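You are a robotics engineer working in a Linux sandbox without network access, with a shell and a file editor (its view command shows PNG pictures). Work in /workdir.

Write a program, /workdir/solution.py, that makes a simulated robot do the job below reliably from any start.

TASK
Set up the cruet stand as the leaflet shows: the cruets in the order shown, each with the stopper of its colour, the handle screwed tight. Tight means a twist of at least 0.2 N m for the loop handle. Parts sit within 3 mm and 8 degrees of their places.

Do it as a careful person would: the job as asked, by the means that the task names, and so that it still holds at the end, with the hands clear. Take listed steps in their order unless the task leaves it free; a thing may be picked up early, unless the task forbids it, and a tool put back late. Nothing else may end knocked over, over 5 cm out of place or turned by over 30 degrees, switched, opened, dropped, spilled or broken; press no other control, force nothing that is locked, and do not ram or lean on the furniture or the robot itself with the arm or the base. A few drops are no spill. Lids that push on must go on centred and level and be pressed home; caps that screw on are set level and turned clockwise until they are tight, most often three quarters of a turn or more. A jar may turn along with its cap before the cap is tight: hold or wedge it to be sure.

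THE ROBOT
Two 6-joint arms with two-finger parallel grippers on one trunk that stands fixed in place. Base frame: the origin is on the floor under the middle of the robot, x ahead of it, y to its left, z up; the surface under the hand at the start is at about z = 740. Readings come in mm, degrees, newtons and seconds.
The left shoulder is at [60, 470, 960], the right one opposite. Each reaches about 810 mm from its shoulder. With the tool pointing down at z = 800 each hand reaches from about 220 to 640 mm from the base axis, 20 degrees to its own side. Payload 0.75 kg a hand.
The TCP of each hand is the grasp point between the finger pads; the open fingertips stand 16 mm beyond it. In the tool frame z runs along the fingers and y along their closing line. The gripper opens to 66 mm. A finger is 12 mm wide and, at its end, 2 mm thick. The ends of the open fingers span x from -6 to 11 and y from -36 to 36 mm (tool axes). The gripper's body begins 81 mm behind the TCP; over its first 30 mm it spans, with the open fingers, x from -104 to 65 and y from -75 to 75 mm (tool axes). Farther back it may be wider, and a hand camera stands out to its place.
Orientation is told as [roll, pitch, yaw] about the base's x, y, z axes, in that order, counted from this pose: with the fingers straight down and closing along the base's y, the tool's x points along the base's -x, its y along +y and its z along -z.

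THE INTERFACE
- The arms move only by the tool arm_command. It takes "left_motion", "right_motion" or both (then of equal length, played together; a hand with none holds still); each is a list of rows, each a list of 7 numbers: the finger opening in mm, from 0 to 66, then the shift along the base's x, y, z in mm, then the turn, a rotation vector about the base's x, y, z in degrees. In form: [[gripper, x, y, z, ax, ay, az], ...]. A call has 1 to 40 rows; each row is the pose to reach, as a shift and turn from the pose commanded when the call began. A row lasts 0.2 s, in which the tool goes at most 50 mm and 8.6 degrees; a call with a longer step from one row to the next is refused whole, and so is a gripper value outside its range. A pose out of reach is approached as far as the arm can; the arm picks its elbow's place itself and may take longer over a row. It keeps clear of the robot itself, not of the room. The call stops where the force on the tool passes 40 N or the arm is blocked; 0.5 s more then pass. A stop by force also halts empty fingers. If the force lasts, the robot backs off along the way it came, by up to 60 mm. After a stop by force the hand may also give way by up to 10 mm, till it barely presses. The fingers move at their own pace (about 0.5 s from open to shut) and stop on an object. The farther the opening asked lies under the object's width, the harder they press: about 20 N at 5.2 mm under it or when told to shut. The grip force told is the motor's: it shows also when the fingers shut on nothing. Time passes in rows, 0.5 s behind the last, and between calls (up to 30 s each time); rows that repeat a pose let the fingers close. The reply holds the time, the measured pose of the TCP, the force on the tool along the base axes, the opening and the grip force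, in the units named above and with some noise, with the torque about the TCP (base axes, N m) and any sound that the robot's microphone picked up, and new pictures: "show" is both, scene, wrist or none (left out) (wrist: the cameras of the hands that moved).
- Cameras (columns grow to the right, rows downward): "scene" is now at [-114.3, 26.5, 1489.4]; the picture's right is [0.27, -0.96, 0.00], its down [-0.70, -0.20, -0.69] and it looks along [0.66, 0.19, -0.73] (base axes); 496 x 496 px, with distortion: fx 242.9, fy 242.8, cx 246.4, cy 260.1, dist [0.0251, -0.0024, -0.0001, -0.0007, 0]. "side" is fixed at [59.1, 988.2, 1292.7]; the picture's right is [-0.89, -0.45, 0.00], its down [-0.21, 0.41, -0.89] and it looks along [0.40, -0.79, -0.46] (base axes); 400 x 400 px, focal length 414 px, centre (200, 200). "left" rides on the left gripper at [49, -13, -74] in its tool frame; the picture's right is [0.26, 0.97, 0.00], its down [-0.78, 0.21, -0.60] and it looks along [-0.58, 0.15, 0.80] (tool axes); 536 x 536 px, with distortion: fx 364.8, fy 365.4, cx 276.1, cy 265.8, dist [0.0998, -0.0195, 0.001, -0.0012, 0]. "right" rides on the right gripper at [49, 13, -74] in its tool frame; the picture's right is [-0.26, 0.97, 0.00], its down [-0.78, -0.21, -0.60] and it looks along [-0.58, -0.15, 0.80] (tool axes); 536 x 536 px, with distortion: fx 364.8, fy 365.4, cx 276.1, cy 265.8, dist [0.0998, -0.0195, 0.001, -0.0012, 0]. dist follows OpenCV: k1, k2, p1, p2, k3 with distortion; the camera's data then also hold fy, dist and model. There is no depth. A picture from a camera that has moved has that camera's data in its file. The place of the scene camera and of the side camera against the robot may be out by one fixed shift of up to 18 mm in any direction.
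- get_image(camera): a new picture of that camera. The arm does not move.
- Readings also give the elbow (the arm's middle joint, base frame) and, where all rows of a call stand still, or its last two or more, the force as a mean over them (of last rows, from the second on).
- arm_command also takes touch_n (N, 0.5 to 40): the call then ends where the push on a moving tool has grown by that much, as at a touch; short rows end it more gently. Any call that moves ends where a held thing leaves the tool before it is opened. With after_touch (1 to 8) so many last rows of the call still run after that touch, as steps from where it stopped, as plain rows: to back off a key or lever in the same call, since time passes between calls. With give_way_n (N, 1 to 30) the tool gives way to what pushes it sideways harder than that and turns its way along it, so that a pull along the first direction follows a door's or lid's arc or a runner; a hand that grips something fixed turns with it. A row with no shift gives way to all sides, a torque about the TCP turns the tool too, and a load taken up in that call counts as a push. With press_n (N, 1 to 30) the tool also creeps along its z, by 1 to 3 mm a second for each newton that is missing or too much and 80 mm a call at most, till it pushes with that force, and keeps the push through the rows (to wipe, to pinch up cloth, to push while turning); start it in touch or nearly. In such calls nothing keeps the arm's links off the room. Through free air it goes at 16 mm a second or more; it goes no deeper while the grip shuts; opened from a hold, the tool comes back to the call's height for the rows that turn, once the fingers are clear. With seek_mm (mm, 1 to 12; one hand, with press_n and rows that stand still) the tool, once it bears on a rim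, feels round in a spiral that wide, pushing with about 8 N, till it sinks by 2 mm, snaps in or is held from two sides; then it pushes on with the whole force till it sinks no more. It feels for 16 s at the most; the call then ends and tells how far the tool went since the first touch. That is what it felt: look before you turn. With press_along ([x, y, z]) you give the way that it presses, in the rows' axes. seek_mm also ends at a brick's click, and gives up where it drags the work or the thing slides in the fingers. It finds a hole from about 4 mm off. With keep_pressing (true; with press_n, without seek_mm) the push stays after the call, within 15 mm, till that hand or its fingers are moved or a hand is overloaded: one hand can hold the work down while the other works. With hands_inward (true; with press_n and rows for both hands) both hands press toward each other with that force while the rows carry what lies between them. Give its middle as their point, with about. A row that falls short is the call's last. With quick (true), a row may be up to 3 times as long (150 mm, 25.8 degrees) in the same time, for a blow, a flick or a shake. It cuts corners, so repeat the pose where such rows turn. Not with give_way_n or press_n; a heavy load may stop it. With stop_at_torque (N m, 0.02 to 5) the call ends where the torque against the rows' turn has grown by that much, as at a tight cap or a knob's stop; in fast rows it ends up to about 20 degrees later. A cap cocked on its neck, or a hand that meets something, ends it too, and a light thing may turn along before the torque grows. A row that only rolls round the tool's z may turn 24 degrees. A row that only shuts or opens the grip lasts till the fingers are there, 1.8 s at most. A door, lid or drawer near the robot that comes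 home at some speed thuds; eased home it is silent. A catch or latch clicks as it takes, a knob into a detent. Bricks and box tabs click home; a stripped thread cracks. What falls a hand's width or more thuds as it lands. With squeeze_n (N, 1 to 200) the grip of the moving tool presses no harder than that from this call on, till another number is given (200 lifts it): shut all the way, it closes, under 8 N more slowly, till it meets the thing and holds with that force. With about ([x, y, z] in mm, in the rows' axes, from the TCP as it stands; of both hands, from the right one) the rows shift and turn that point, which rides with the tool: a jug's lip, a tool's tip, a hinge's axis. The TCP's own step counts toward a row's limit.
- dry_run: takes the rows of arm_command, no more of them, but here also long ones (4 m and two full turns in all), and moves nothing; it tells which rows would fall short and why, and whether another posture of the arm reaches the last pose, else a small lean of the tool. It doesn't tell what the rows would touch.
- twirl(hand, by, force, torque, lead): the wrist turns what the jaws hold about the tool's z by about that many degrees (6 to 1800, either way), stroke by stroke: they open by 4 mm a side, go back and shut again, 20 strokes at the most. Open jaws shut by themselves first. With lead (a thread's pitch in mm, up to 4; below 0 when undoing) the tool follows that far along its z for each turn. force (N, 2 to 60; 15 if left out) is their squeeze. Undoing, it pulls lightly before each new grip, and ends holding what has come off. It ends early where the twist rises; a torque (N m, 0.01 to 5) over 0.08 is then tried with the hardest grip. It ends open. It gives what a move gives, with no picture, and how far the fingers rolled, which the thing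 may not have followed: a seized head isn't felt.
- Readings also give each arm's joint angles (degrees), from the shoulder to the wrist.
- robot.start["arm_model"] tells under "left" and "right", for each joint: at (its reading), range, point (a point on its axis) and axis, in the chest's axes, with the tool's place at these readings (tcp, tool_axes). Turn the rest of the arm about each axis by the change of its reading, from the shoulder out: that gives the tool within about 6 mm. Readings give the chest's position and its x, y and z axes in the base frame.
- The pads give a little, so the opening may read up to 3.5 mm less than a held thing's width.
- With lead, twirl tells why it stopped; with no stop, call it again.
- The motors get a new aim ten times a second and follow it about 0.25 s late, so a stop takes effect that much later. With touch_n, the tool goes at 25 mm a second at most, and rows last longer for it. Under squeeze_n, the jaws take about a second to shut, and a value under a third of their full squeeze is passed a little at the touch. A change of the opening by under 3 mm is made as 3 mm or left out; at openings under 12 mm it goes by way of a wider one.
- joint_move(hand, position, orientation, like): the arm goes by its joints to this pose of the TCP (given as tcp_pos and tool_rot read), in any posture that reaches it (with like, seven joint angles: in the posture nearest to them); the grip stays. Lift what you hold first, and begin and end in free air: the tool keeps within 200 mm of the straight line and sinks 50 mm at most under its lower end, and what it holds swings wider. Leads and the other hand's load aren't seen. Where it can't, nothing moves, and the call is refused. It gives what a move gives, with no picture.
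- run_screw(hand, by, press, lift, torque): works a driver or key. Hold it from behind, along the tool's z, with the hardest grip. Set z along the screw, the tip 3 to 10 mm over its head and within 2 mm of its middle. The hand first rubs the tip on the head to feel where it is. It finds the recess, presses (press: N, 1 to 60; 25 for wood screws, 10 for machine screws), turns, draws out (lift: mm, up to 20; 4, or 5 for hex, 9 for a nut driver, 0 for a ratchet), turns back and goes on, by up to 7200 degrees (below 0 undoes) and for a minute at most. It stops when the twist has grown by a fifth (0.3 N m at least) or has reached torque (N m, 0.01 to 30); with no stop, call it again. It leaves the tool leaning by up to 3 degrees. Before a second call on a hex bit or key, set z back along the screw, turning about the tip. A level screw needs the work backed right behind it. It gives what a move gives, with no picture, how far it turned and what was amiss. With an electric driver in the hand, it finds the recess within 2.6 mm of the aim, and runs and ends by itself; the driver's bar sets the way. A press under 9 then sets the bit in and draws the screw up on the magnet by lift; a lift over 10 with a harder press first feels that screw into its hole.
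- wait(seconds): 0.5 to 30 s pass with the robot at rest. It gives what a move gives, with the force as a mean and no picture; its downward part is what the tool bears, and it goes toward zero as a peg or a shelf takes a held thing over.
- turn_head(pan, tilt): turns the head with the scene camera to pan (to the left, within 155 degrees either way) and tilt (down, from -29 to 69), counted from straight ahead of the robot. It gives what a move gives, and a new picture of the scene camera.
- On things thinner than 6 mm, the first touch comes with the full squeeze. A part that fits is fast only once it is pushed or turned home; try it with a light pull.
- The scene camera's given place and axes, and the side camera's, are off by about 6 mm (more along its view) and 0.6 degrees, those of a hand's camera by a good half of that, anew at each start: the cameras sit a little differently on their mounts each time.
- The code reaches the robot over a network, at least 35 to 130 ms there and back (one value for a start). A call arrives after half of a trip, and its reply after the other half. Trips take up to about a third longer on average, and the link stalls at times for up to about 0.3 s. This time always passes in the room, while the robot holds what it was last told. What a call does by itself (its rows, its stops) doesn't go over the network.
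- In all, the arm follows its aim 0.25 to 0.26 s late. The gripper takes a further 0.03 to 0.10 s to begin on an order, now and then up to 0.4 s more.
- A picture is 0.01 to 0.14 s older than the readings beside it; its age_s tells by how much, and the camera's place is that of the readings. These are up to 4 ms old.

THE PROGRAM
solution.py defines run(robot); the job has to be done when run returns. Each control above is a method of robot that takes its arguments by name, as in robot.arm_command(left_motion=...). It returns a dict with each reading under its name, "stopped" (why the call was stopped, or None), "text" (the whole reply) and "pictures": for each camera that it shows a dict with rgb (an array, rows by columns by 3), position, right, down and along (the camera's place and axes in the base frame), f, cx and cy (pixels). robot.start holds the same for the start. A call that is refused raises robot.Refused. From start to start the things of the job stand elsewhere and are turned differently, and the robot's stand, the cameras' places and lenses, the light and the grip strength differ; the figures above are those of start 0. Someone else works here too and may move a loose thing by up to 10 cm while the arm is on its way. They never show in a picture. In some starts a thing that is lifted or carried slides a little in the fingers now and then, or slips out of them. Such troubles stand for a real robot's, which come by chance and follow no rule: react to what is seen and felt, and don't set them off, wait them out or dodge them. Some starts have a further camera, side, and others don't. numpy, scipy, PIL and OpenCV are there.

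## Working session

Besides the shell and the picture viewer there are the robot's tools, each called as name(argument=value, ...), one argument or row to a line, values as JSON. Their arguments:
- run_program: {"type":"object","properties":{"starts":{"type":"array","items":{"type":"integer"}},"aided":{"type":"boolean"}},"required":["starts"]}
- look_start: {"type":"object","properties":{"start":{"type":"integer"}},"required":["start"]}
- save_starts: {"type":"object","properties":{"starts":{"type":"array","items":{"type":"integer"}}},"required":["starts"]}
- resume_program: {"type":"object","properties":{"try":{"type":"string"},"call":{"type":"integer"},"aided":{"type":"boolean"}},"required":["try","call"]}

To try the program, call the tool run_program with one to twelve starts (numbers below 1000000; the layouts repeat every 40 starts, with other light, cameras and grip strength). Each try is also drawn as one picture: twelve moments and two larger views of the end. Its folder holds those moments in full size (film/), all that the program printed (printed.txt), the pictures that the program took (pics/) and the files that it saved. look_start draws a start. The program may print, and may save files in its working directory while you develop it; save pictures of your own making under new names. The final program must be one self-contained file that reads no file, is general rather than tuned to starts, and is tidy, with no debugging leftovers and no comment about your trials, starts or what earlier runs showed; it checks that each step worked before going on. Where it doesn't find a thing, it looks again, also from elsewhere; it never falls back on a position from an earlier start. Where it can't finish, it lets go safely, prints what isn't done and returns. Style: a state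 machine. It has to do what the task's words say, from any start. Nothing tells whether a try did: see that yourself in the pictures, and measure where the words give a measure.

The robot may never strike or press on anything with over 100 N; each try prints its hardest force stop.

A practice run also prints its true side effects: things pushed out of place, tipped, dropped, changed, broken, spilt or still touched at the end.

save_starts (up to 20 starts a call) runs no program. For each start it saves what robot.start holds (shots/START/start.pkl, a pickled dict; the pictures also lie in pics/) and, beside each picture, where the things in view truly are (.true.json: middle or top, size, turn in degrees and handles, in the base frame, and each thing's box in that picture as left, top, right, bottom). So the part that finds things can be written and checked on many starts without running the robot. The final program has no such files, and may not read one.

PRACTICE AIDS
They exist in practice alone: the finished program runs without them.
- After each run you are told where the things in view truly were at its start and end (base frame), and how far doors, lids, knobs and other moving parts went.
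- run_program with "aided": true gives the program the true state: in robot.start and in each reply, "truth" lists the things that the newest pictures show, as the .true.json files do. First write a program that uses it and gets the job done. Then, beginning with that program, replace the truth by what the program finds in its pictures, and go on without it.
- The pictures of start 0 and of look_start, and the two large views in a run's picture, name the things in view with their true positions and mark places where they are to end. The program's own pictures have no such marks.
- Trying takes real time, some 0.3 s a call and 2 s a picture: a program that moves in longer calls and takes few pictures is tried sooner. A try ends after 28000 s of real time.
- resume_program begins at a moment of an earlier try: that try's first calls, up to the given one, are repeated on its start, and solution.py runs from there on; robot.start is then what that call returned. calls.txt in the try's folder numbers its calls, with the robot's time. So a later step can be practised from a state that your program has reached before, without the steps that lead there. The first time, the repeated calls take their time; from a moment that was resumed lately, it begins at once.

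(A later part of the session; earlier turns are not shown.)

View /workdir/v/end038.jpg

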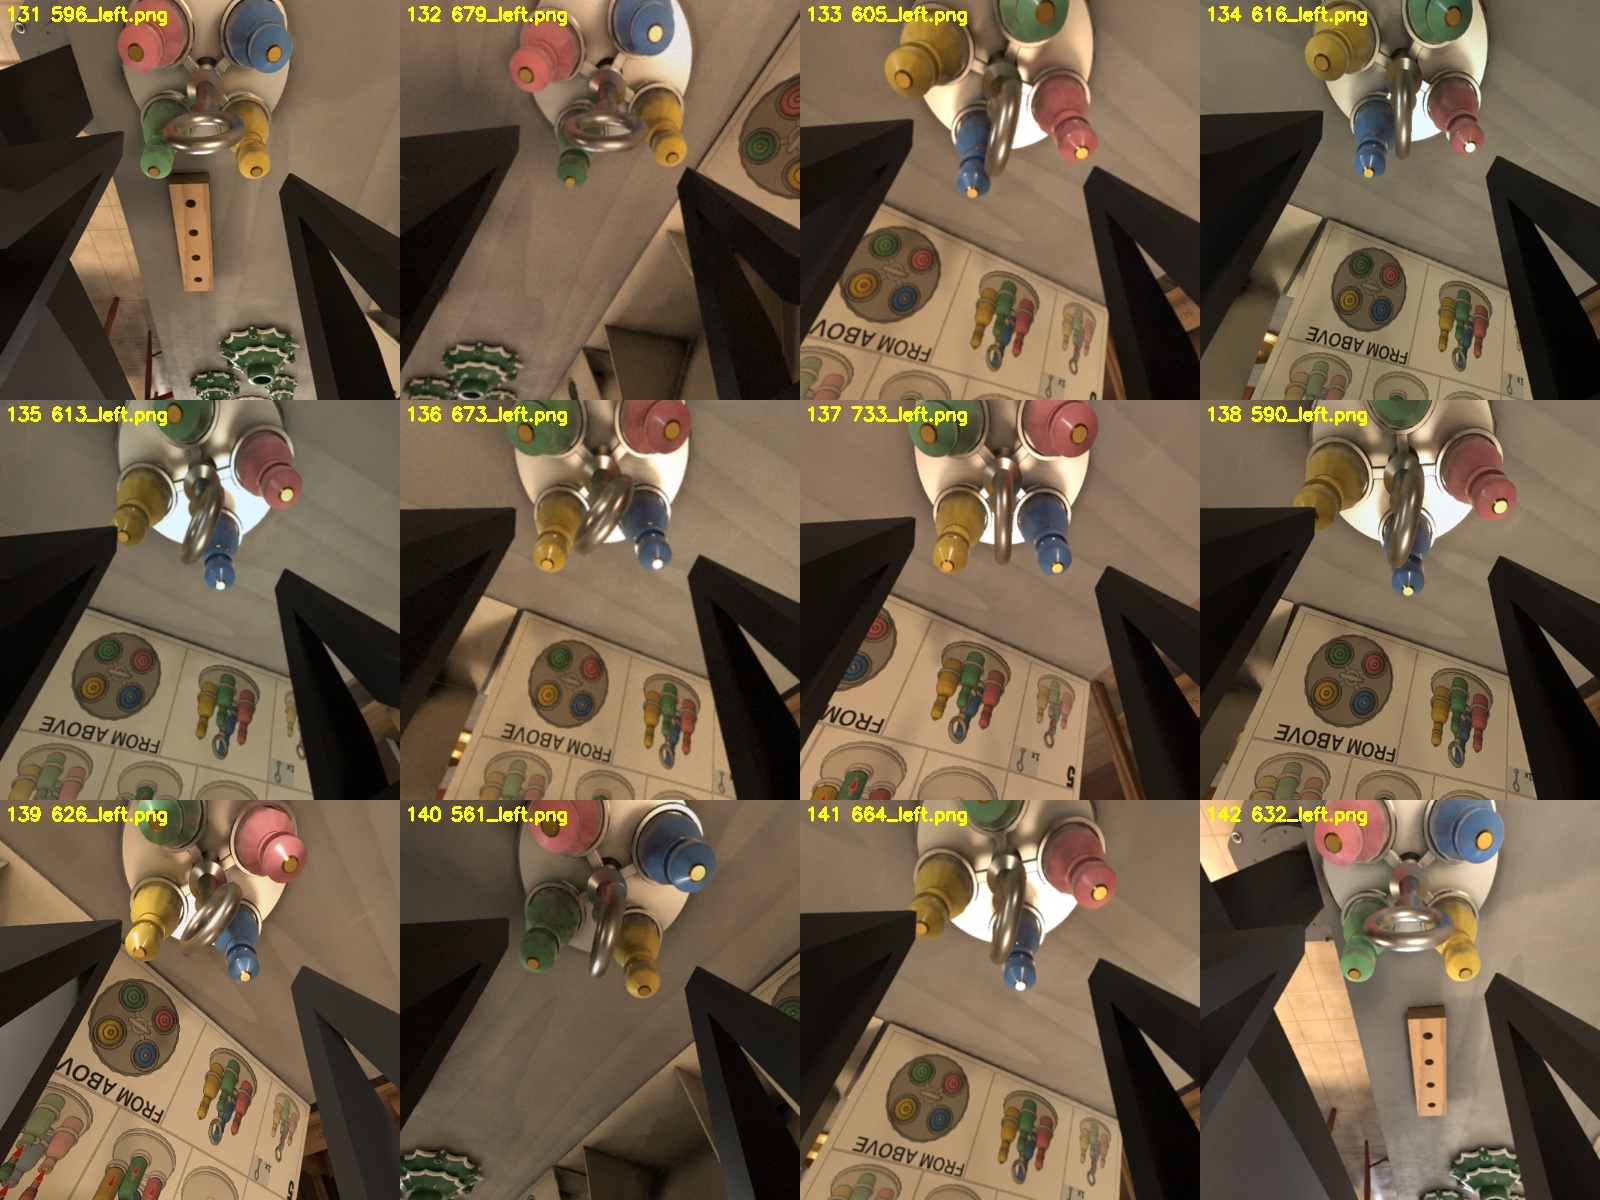

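```bash
cd /workdir && cp -r src src_038 && cat src/j_job.py | head -330
```

```text
# ---------------------------------------------------------------- the job, a state machine

STEPS = ("frame", "cruet", "stopper", "handle")
ENTRY = {"frame": STUD_TOP - FRAME_SEAT, "cruet": FRAME_SEAT + RING_HEIGHT - DISC_TOP, "stopper": PEG_LENGTH,
         "handle": STUD_TOP - HANDLE_SEAT}  # how far over its seat a part first meets the stand
THREAD = 3.6  # how far over its seat the handle rests on the thread
ENTERED = {"frame": POST_TOP - FRAME_SEAT, "cruet": 20, "stopper": 7,
           "handle": THREAD + 3}  # from so far over its seat a part finds its own way
LOOKOUTS = [(330, 70, -15, -15), (420, 130, -15, 5), (390, 200, -5, -25), (430, 320, 15, -10), (380, 400, -15, -25)]
LEAFLET_LOOKOUTS = [(400, y, 0, 5) for y in (220, 290, 150, 80, 360)]
TIGHT, STROKE_END = 0.35, 100.0
MOST_TRIES, MOST_SETBACKS, MOST_SURVEYS, MOST_MOVES = 3, 25, 12, 90


class Job:
    """Each state is a method that returns the next state."""

    def __init__(self, robot):
        self.arms = [Arm(robot, "left"), Arm(robot, "right")]
        self.stand, self.frame, self.handle, self.block = map(Thing, ("stand", "frame", "handle", "block"))
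        self.cruets = {colour: Thing("cruet", colour) for colour in TINTS}
        self.stoppers = {colour: Thing("stopper", colour) for colour in TINTS}
        self.scene = Scene(self.arms, [*self.cruets.values(), self.stand, self.frame, self.block,
                                       *self.stoppers.values(), self.handle])
        self.arm, self.move, self.shots = self.arms[0], None, []
        self.first_ring, self.unchecked = 45.0, [self.handle, *self.stoppers.values()]
        self.tight, self.turned, self.frictions = False, 0.0, [0.1]
        self.setbacks = self.surveys = self.moves = 0

    def run(self):
        state = self.survey
        while state:
            try:
                state = state()
            except Exception as setback:  # whatever went wrong, the hands have to come clear
                print("Setback:", setback)
                self.blame()
                self.setbacks += 1
                state = self.recover if self.setbacks < MOST_SETBACKS + 6 else self.finish

    # ------------------------------------------------------------ helpers

    def seat(self, thing, base=None):
        """Where a part belongs, going by the parts under it, or on a stand at base."""
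        stand = base or self.stand.pose
        floor = stand.p[2]
        if thing.kind in ("frame", "handle"):
            height = FRAME_SEAT if thing is self.frame else HANDLE_SEAT
            return Pose([*stand([0, 0, POST_TOP + 8])[:2], floor + height], upright(stand).R)
        frame = self.frame.pose if self.frame.seated else stand
        first = np.argmax([frame.R @ ring @ direction(self.first_ring) for ring in RINGS])
        place = frame(RINGS[(first + self.scene.order.index(thing.colour)) % 4])
        if thing.kind == "cruet":
            return Pose([*place[:2], floor + DISC_TOP])
        cruet = self.cruets[thing.colour]
        mouth = cruet.pose([0, 0, CRUET_HEIGHT]) if cruet.seated else [*place[:2], floor + DISC_TOP + CRUET_HEIGHT]
        return Pose(mouth - PEG_LENGTH * UP)

    def sits(self, thing, pose, above=6, beside=5):
        """Whether a part at this pose is upright and no farther from its seat than that."""
        miss = pose.p - self.seat(thing).p
        return norm(miss[:2]) < beside and miss[2] < above and angle_between(pose.axis, UP) < 8

    def blame(self):
        """The present hold has not worked, so others are liked better from now on."""
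        if self.move:
            move, thing = self.move, self.move.thing
            thing.failed_holds[move.arm, move.grasp] += 1
            move.false_stops += [move.stop.p] if move.stop else []
            if thing.failed_holds.total() % MOST_TRIES == 0:
                self.forget(thing)

    def forget(self, thing):
        """A loose thing may not be where it seemed to be, so the next survey has to find it anew."""
        if thing not in self.scene.assembly():
            thing.pose = None

    def look(self):
        """Takes a picture with the working hand and learns from it."""
        shot = self.arm.take_picture()
        self.check_hold()
        self.scene.observe(shot)
        return shot

    def look_at_seat(self):
        before = self.stand.pose.p
        shot = self.look()
        if not self.stand.pose or norm(self.stand.pose.p - before) > 20:
            raise Setback("the stand is not where it was")
        return shot

    def use(self, arm):
        """Parks the other arm, out to its own side."""
        for other in self.arms:
            park = Pose([370, -440 * other.chain.sign, 1020], tool_axes(0))
            if other is not arm and norm(other.pose.p - park.p) > 70:
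                other.opening = 66.0
                self.travel(other, park)
        self.arm = arm or self.arm

    def travel(self, arm, tool):
        """Swings to a tool pose, rising and drawing back on the way as far as needed."""
        start, goal = arm.angles, arm.chain.inverse(tool)
        if goal is None:
            raise Setback("a pose is out of reach")
        if self.scene.clutter is None:
            return arm.run(arm.arc(goal))
        terrain, points = Terrain(self.scene), hand_points(66)
        if arm.held:
            points = np.r_[points, arm.held.grip(np.concatenate(arm.held.shape.pieces))[::3]]
        best, least = None, np.inf
        for rise, back in itertools.product((0, 25, 50, 80, 120), (0, 30, 70)):
            path = arm.arc(goal, np.array([-back, 0, rise]))
            if path and (rise + back) / 60 < least:
                cost = (rise + back) / 60 + max(terrain.crowding(arm.chain.forward(q)(points), 1e3) for q in path[1:-1])
                best, least = (path, cost) if cost < least else (best, least)
        if least > 1e3:
            raise Setback("there is no free way for the %s arm" % arm.side)
        arm.run(best)

    def rise(self, height):
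        """Straight up to this height of the hand, or as near as the arm reaches."""
        for z in np.arange(height, self.arm.pose.p[2] + 5, -10):
            tool = Pose([*self.arm.pose.p[:2], z], self.arm.pose.R)
            if self.arm.chain.inverse(tool.raised(8)) is not None:
                return self.arm.go(tool, 15)

    def press_down(self, path, arrived):
        """Down along a path until the tool has arrived or bears on something; friction may feign a touch."""
        for touch in (9, 12):
            before = self.arm.pose.p[2]
            stopped = self.arm.follow(path(), touch_n=touch)
            self.check_hold()
            if not stopped or arrived() or before - self.arm.pose.p[2] < 1:
                break

    def check_hold(self):
        if self.arm.held and self.arm.width < self.move.grasp.width / 3:
            raise Setback("the %s slipped out of the fingers" % self.arm.held.name)

    def let_go(self, pose, opening):
        arm, thing = self.arm, self.arm.held
        arm.set_opening(opening)
        arm.held = None
        self.scene.rest(thing, pose, 2, 5)
        self.scene.loosen([thing], 0, 0, 1.5 * thing.seated)

    def release(self, poses, opening):
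        """Lets the held thing go, and sees from above at which of these poses it has come to rest."""
        arm, thing, height = self.arm, self.arm.held, self.arm.pose.p[2]
        grounded = arm.pose(hand_points(opening))[:, 2].min() < TABLE + 3  # fingertips on the table wedge as they open
        arm.relax()
        self.let_go(poses[0], arm.width + 8 if grounded else opening)
        if grounded:
            arm.go(arm.pose.raised(6), 3)
            arm.set_opening(opening)
        self.rise(height + 45)
        arm.set_opening(66.0)
        shot = arm.take_picture()
        thing.pose = self.scene.likeliest(shot, thing, poses)
        self.scene.observe(shot)
        self.rise(height + LIFT)

    def waiting(self):
        """The parts that are not in place yet, in the order of the leaflet's steps."""
        return [thing for kind in STEPS for thing in self.scene.parts if thing.kind == kind and not thing.seated]

    def look_out(self, arm, lookouts):
        """Pictures from high over the table, from somewhat other places in each survey."""
        shift, turn = [((20, -10, -30), -20), ((0, 0, 0), 0), ((-20, 40, -20), 25)][self.surveys % 3]
        self.use(arm)
        arm.opening, mirror = 66.0, -arm.chain.sign
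        for x, y, yaw, tilt in lookouts:
            self.travel(arm, Pose(np.add([x, y, 1000], shift) * [1, mirror, 1], tool_axes((yaw + turn) * mirror, tilt)))
            yield arm.take_picture()

    def viewpoints(self, over, count):
        """Tool poses over the stand, the easiest first, each turned well away from those before it."""
        terrain = Terrain(self.scene, [self.stand])
        costs = {spin: terrain.tool_cost(self.arm, spun(self.stand.pose, spin) @ over, 66) for spin in ANY_SPIN}
        while count and self.stand.pose and min(costs.values()) < np.inf:
            count, spin = count - 1, min(costs, key=costs.get)
            costs = {other: cost + 3 * (abs(wrap(other - spin)) < 50) for other, cost in costs.items()}
            yield spun(self.stand.pose, spin) @ over

    # ------------------------------------------------------------ states

    def survey(self):
        """Looks over the table with both hands, from other places each time, for all that is missing."""
        scene, shots = self.scene, []
        if self.surveys == MOST_SURVEYS:
            return self.finish
        self.surveys += 1
        for arm in self.arms:
            shots += self.look_out(arm, LOOKOUTS)
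            if arm not in scene.table_colour:
                colours = [table_colour(shot, scene.blockers(shot)) for shot in shots if shot.arm is arm]
                scene.table_colour[arm] = np.median(colours, axis=0)
        for shot in shots:
            scene.observe(shot)
        for thing in scene.things:
            if thing is self.block and not (scene.order or scene.read_leaflet(shots)):
                if not any(scene.read_leaflet([shot]) for shot in self.look_out(self.arms[0], LEAFLET_LOOKOUTS)):
                    return self.survey
            if not thing.pose:
                scene.find(thing, shots)
        self.shots += shots
        if not all(thing.pose for thing in scene.parts):
            return self.survey
        scene.map_table(self.shots)
        self.shots, scene.lost = [], False
        return self.choose

    def choose(self):
        """Picks the next thing to do: the first of the leaflet's steps that isn't done."""
        scene, self.move = self.scene, None
        self.moves += 1
        if self.moves > MOST_MOVES or self.setbacks > MOST_SETBACKS:
            return self.finish
        if scene.lost or not all(thing.pose for thing in scene.parts):
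            return self.survey
        if self.tight and not self.waiting():
            return self.inspect
        if self.frame.seated:
            self.first_ring = heading(self.seat(self.cruets[scene.order[0]]).p - self.frame.pose.p)
        worker = min(self.arms, key=lambda arm: norm(arm.chain.shoulder - self.frame.middle))
        for scene.margin in (4.0, 0.0):
            if not self.frame.seated and screwing_cost(worker, self.stand.pose.p, Terrain(scene, scene.parts)) > 2.5:
                self.move = self.make_way(worker)
            elif not self.frame.seated and self.stand.shape is SHAPES["stand"]:
                self.use(worker)
                return self.study_post
            else:
                self.move = (self.frame.seated and self.clear_ahead()) or self.next_move()
            if self.move:
                return self.approach
        print("No way to go on was found; looking again.")
        return self.survey

    def next_move(self):
        """A move for one of the parts that are due, the nearest to the stand first."""
        waiting = self.waiting()
        if not waiting:
            return plan_turn(self.handle, Terrain(self.scene, [self.handle]), self.arms)
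        due = [thing for thing in waiting if thing.kind == waiting[0].kind]
        due.sort(key=lambda thing: norm(thing.middle - self.stand.middle))
        moves = (plan_move(thing, self.seat(thing), Terrain(self.scene, [thing]), self.arms) for thing in due)
        return next(filter(None, moves), None) or self.free_up(due[0])

    def put_aside(self, thing, bodies, base=None):
        """The move of a thing to a stop that is clear of these (shape, pose) pairs."""
        now, later = Terrain(self.scene, [thing]), Terrain(self.scene, [thing], bodies)
        return plan_move(thing, self.seat(thing, base), now, self.arms, later)

    def free_up(self, thing):
        """The move of a loose neighbour that keeps the hands from a thing."""
        for other in sorted(self.waiting(), key=lambda other: norm(other.middle - thing.middle))[1:4]:
            if plan_move(thing, self.seat(thing), Terrain(self.scene, [thing, other]), self.arms):
                move = self.put_aside(other, [(self.stand.shape, Pose([*thing.middle[:2], TABLE]))])
                if move:
                    return move
        return None

    def make_way(self, worker):
        """The slide of the stand into good reach, or first the move of a thing that lies in its way."""
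        for _, way, blocking in slide_ways(self.stand, self.scene, worker)[:10]:
            move = plan_slide(self.stand, way, Terrain(self.scene, [self.stand] + blocking), self.arms)
            if move and blocking:
                move = self.put_aside(blocking[0], [(self.stand.shape, Pose(point)) for point in way], move.destination)
            if move:
                return move
        return None

    def clear_ahead(self):
        """The move of a thing that would be hard to get at once the cruets and stoppers are on the stand."""
        scene, waiting = self.scene, self.waiting()
        for thing in [thing for thing in self.unchecked if thing in waiting and thing.kind != waiting[0].kind]:
            others = [other for other in waiting if other.colour and other is not thing]
            placed = [(other.shape, self.seat(other)) for other in others]
            later = plan_move(thing, self.seat(thing), Terrain(scene, [thing] + others, placed), self.arms)
            now = None if later and later.cost < 14 else self.put_aside(thing, placed)
            if later or now:
                self.unchecked.remove(thing)
                move = now if now and (not later or now.cost < later.cost - 2) else None
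            else:
                move = self.free_up(thing)
            if move:
                return move
        return None

    def study_post(self):
        """Looks at the square post from several sides until two views agree on how it is turned."""
        stand, arm, yaws, place = self.stand, self.arm, [], self.stand.middle
        arm.opening = 66.0
        for tool in self.viewpoints(GRASPS["stand"][0].pose.raised(50), 4):
            self.travel(arm, tool.raised(60))
            self.look()
            if not stand.pose or norm(stand.middle - place) > 20:
                return self.choose
            arm.go(tool)
            shot = self.look()
            self.rise(tool.p[2] + 60)
            if not stand.pose:
                return self.choose
            yaw = self.scene.post_yaw(shot, stand)
            agreeing = [other for other, _ in yaws if abs(wrap(other - yaw, 90)) < 7]
            yaws.append((yaw, shot))
            if agreeing:
                self.scene.give_post(stand, yaw + wrap(agreeing[0] - yaw, 90) / 2)
                for _, shot in yaws:
                    self.scene.enter(shot)
                    self.scene.follow(shot, stand)
                return self.choose
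        raise Setback("the post could not be made out")

    def approach(self):
        """Brings the open fingers round the thing, looking on the way down whether it is still there."""
        move, thing, arm = self.move, self.move.thing, self.move.arm
        self.use(arm)
        planned, arm.opening = move.tool(), 66.0

        def still_there(for_sure=False):
            shot = self.look()
            if thing.pose and thing not in self.scene.assembly():
                self.scene.check_stance(shot, thing)
                if for_sure and not shot.verdicts.get(thing):
                    self.scene.seek(shot, thing)
            if for_sure and not shot.verdicts.get(thing):
```

```bash
cd /workdir && cat src/j_job.py | tail -n +331
```

```text
                return False
            return thing.pose and norm(move.tool().p - planned.p) < 20 and move.tool().angle_to(planned) < 20

        def blocked():
            return Terrain(self.scene, [thing]).strikes(move.tool()(hand_points(move.grasp.opening)))

        self.travel(arm, planned.raised(LIFT))
        if not still_there():
            return self.choose
        arm.go(move.tool().raised(40))
        if not still_there(for_sure=True) or blocked():
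            return self.withdraw
        planned, arm.opening = move.tool(), move.grasp.opening
        arm.go(planned.raised(28), 6)
        arm.settle(planned.raised(26), within=1.2, height_within=6)
        stopped = arm.follow(arm.line(planned, 4), touch_n=16)
        if stopped and arm.pose.p[2] > planned.p[2] + 5:
            raise Setback("the fingers met something over the %s" % thing.name)
        arm.settle(planned, within=2, height_within=3)
        if not still_there() or norm(move.tool().p - planned.p) > 7:
            return self.withdraw
        arm.settle(move.tool(), within=1.2, height_within=1.8)
        return self.grip if norm(move.tool().p - arm.pose.p) < 3.5 else self.withdraw

    def withdraw(self):
        """Draws the open hand back from a hold that did not line up."""
        self.blame()
        self.rise(TABLE + 190)
        return self.choose

    def grip(self):
        """Shuts the fingers, checks their width, and lifts the thing to see how it sits in them."""
        arm, thing, grasp = self.arm, self.move.thing, self.move.grasp
        held = spun(thing.pose, self.move.spin)
        arm.set_opening(0)
        if not grasp.fits(arm.width):
            width = arm.width
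            arm.set_opening(grasp.opening)
            if width < grasp.width / 2:
                self.forget(thing)
            raise Setback("the fingers closed to %.1f mm on the %s" % (width, thing.name))
        grip = arm.pose.inverse() @ held
        pads = grip([0, 0, grasp.height])
        thing.grip = grip.turned(swing(grip.axis, grip.axis * [1, not grasp.aligns, 1]), pads).shifted([0, -pads[1], 0])
        arm.held, thing.pose, self.move.origin = thing, None, arm.pose
        if thing is self.stand or thing.seated:
            return self.slide if thing is self.stand else self.screw
        height = arm.pose.p[2]
        self.rise(height + 40)
        self.look()
        self.rise(height + LIFT)
        return self.carry

    def slide(self):
        """Slides the stand over the table. It trails behind the command, so the hand goes on until it is there."""
        arm, stand, goal = self.arm, self.stand, self.move.destination.p
        aim = arm.pose.raised(3)
        for _ in range(4):
            miss = (goal - (arm.pose @ stand.grip).p) * [1, 1, 0]
            if norm(miss) < 6:
                break
            start, aim = aim, aim.shifted(miss)
            count = int(norm(miss) / 5) + 2
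            arm.run([arm.solve(start.toward(aim, k / count)) for k in range(1, count + 1)])
        arm.relax()
        self.look()
        pose = arm.pose @ stand.grip
        stand.shape = SHAPES["stand"]
        self.release([Pose([*pose.p[:2], TABLE])], self.move.grasp.opening)
        return self.choose

    def carry(self):
        """Takes the held thing over its seat or its stop, or to another stop if the hand can't get there."""
        arm, thing, move = self.arm, self.arm.held, self.move
        self.check_hold()
        terrain = Terrain(self.scene)
        ready = self.stand.pose and (self.frame.seated or self.stand.shape is not SHAPES["stand"])
        if ready and not (move.destination or move.stop) and move.tries < MOST_TRIES and self.setbacks <= MOST_SETBACKS:
            cost, move.spin = terrain.best_spin(arm, thing.grip.inverse(), move.grasp.opening,
                                                self.seat(thing), self.seat_spins(thing))
            if cost < np.inf:
                self.travel(arm, self.tool_over(LIFT))
                return self.insert
        self.scene.lost |= move.tries >= MOST_TRIES and not move.destination
        move.stop = plan_stop(move, terrain)
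        self.travel(arm, move.stop.raised(LIFT))
        return self.set_down

    def seat_spins(self, thing):
        """The handle goes on with the wrist wound back for a stroke."""
        if thing is not self.handle:
            return seat_spins(thing.kind)
        ahead = heading(self.stand.pose.p - self.arm.chain.shoulder) - heading(self.stand.pose.R[:, 0])
        return [ahead - turn for turn in (0, 20)]

    def tool_over(self, height):
        """The tool pose that has the held thing so high over its seat."""
        thing = self.arm.held
        return spun(self.seat(thing), self.move.spin).raised(height) @ thing.grip.inverse()

    def height_left(self):
        thing = self.arm.held
        return (self.arm.pose @ thing.grip).p[2] - self.seat(thing).p[2]

    def set_down(self):
        """Lowers the held thing at its stop until it, or a fingertip, is on the table."""
        arm, thing, move = self.arm, self.arm.held, self.move
        move.tries += 1
        axis = thing.grip.axis
        arm.go(move.stop.raised(40))
        self.look()
        if move.tries < 2 * MOST_TRIES and angle_between(axis, thing.grip.axis) > 4 and not move.grasp.skew:
            self.rise(move.stop.p[2] + LIFT)
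            return self.carry
        points = np.r_[thing.grip(np.concatenate(thing.shape.pieces)), hand_points(arm.width)]

        def clearance(tool):
            return tool(points)[:, 2].min() - TABLE

        tool = move.stop.raised(-clearance(move.stop))
        arm.go(tool.raised(10), 8)
        arm.settle(tool.raised(8), within=3, height_within=4, leeway=4)
        self.press_down(lambda: arm.line(tool.raised(-4), 2.5), lambda: clearance(arm.pose) < 1.5)
        if len(move.false_stops) < 2 and clearance(arm.pose) > 6:
            raise Setback("the %s met something over the table" % thing.name)
        terrain = Terrain(self.scene)
        opening = next((wide for wide in (66, 54) if not terrain.strikes(arm.pose(hand_points(wide + 8)))), 0)
        self.release([at_rest(thing.kind, arm.pose @ thing.grip)], max(opening, move.grasp.opening))
        return self.choose

    def insert(self):
        """Lines the held part up with its seat by sight and lowers it until it is home."""
        arm, thing = self.arm, self.arm.held
        entry, depth = ENTRY[thing.kind], THREAD * (thing is self.handle)
        self.move.tries += 1
        confirmed = bool(thing.colour)  # a held cruet or stopper may hide the whole stand
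        for height in (entry + 35, entry + 10):
            arm.go(self.tool_over(height), 15)
            shot = self.look_at_seat()
            confirmed |= shot.shows_stand
        if not (confirmed and shot.verdicts[thing]):
            self.move.tries = MOST_TRIES
            raise Setback("the %s and its seat can't be made out" % thing.name)
        arm.settle(self.tool_over(entry + 8), thing.grip.p, within=1.2, height_within=4, leeway=4)
        arm.settle(self.tool_over(entry + 3), thing.grip.p, height_within=2, leeway=2.5)
        self.press_down(lambda: arm.sinking(thing.grip.p, self.height_left() - entry + 8),
                        lambda: self.height_left() < entry - 3)
        on_rim = self.height_left() > entry - 3 and self.sits(thing, arm.pose @ thing.grip, entry + 2, 4.5)
        if on_rim and thing is self.handle:
            arm.feel_for_hole()
        if self.height_left() < entry - 2:
            self.press_down(lambda: arm.line(self.tool_over(depth - 6), 2.5), lambda: self.height_left() < depth + 2.5)
        self.scene.loosen(self.scene.assembly(), 1, 1)
        self.look_at_seat()
        pose = arm.pose @ thing.grip
        if self.height_left() < -4.5:
            self.move.tries = MOST_TRIES
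            raise Setback("the %s met no seat" % thing.name)
        if not self.sits(thing, pose, ENTERED[thing.kind], 9):
            raise Setback("the %s did not go home" % thing.name)
        thing.seated = True
        if thing is self.handle:
            self.turned = 0.0
            return self.screw
        home = upright(Pose(self.seat(thing).p, pose.R))
        self.release([home, pose] if self.height_left() > 6 else [home], self.move.grasp.opening)
        thing.seated = not self.stand.pose or self.sits(thing, thing.pose)
        return self.choose

    def turn_handle(self, angle, step, **options):
        before = self.arm.wound
        stopped = self.arm.follow(self.arm.roll(angle, step), **options)
        self.turned += self.arm.wound - before
        self.check_hold()
        return stopped

    def twist(self):
        """The torque against the clockwise turn, less what the wrist's friction makes of it."""
        return -self.arm.moment @ self.arm.pose.axis - np.median(self.frictions)

    def screw(self):
        """One clockwise stroke of the wrist with the handle, to its end or until the twist grows."""
        arm = self.arm
        pressing = {"press_n": 6} if self.turned > 360 * (THREAD + 1.5) else {}
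        stopped = self.turn_handle(max(STROKE_END - arm.wound, 5), 5, stop_at_torque=TIGHT - 0.1, **pressing)
        if stopped or self.twist() > TIGHT / 2:
            return self.tighten
        self.frictions.append(-arm.moment @ arm.pose.axis)
        return self.regrip if self.turned < 360 * 3 * THREAD else self.finish

    def regrip(self):
        """Lets the handle go, winds the wrist back by a half turn and takes the loop again."""
        arm, handle, move = self.arm, self.handle, self.move
        pose = Pose(self.seat(handle).raised(max(THREAD - self.turned / 360, 0)).p, (arm.pose @ handle.grip).R)
        self.let_go(upright(pose), 62)
        arm.run(arm.roll(-180, 8))
        self.scene.loosen(self.scene.assembly(), 1.5, 2)
        self.look()
        move.spin = min((0, 180), key=lambda spin: arm.pose.angle_to(spun(handle.pose, spin) @ move.grasp.pose))
        arm.settle(move.tool(), within=1.0, height_within=2.5)
        return self.grip

    def tighten(self):
        """Turns on by small steps until the wrist feels a twist well over what the task asks."""
        arm, handle = self.arm, self.handle
        while self.twist() < TIGHT:
            if arm.wound > STROKE_END + 35:
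                return self.regrip
            before = self.turned
            if self.turn_handle(4, 2) or self.turned < before + 0.5:
                raise Setback("the wrist does not turn")
        arm.relax()
        self.scene.loosen(self.scene.assembly(), 2, 4)
        self.look()
        pose = arm.pose @ handle.grip
        if self.turned < 360 * (THREAD - 2) and not self.sits(handle, pose, 2):
            self.turn_handle(-min(self.turned + 30, arm.wound + 150), 5)
            raise Setback("the handle jams on the thread")
        self.tight = True
        self.release([upright(Pose(self.seat(handle).p, pose.R))], self.move.grasp.opening)
        return self.choose

    def inspect(self):
        """Looks the finished stand over from two sides."""
        verdicts = []
        for tool in self.viewpoints(Pose([0, 0, 205], tool_axes(0)), 2):
            self.travel(self.arm, tool)
            verdicts.append(self.look().verdicts)
        for thing in (*self.cruets.values(), *self.stoppers.values()):
            seen = [verdict.get(thing) for verdict in verdicts]
            thing.seated = self.sits(thing, thing.pose)
            if seen == [False, False]:
                thing.pose, thing.seated = None, False
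        return self.choose if self.waiting() else self.finish

    def recover(self):
        """After a setback: up and away, and on with the held thing or with a fresh look."""
        arm, thing = self.arm, self.arm.held
        arm.relax()
        arm.set_opening(arm.opening)
        if thing and (thing is self.stand or thing.seated):
            self.let_go(upright(arm.pose @ thing.grip), self.move.grasp.opening)
        elif thing and arm.width < self.move.grasp.width / 3:
            arm.held = None
        self.rise(max(TABLE + 190, min(arm.pose.p[2] + 70, 990)))
        self.scene.loosen(self.scene.assembly(), 2, 2)
        if not arm.held:
            arm.set_opening(66.0)
        if self.scene.clutter is None:
            return self.survey
        self.look()
        return self.carry if arm.held else self.choose

    def finish(self):
        """Lets go of whatever is still held where it finds a rest, takes the hands away and tells how things stand."""
        undone = ["the %s is not in its place" % thing.name for thing in self.waiting()]
        undone += ["the handle is not tight"] * (not self.tight)
        print("Not done: " + "; ".join(undone) if undone else "The cruet stand is set up.")
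        with contextlib.suppress(Setback):
            if self.arm.held:
                self.arm.follow(self.arm.line(Pose([*self.arm.pose.p[:2], TABLE + 20], self.arm.pose.R), 4), touch_n=10)
                self.arm.set_opening(62)
                self.arm.held = None
            self.rise(TABLE + 210)
            self.use(None)


def run(robot):
    Job(robot).run()
```

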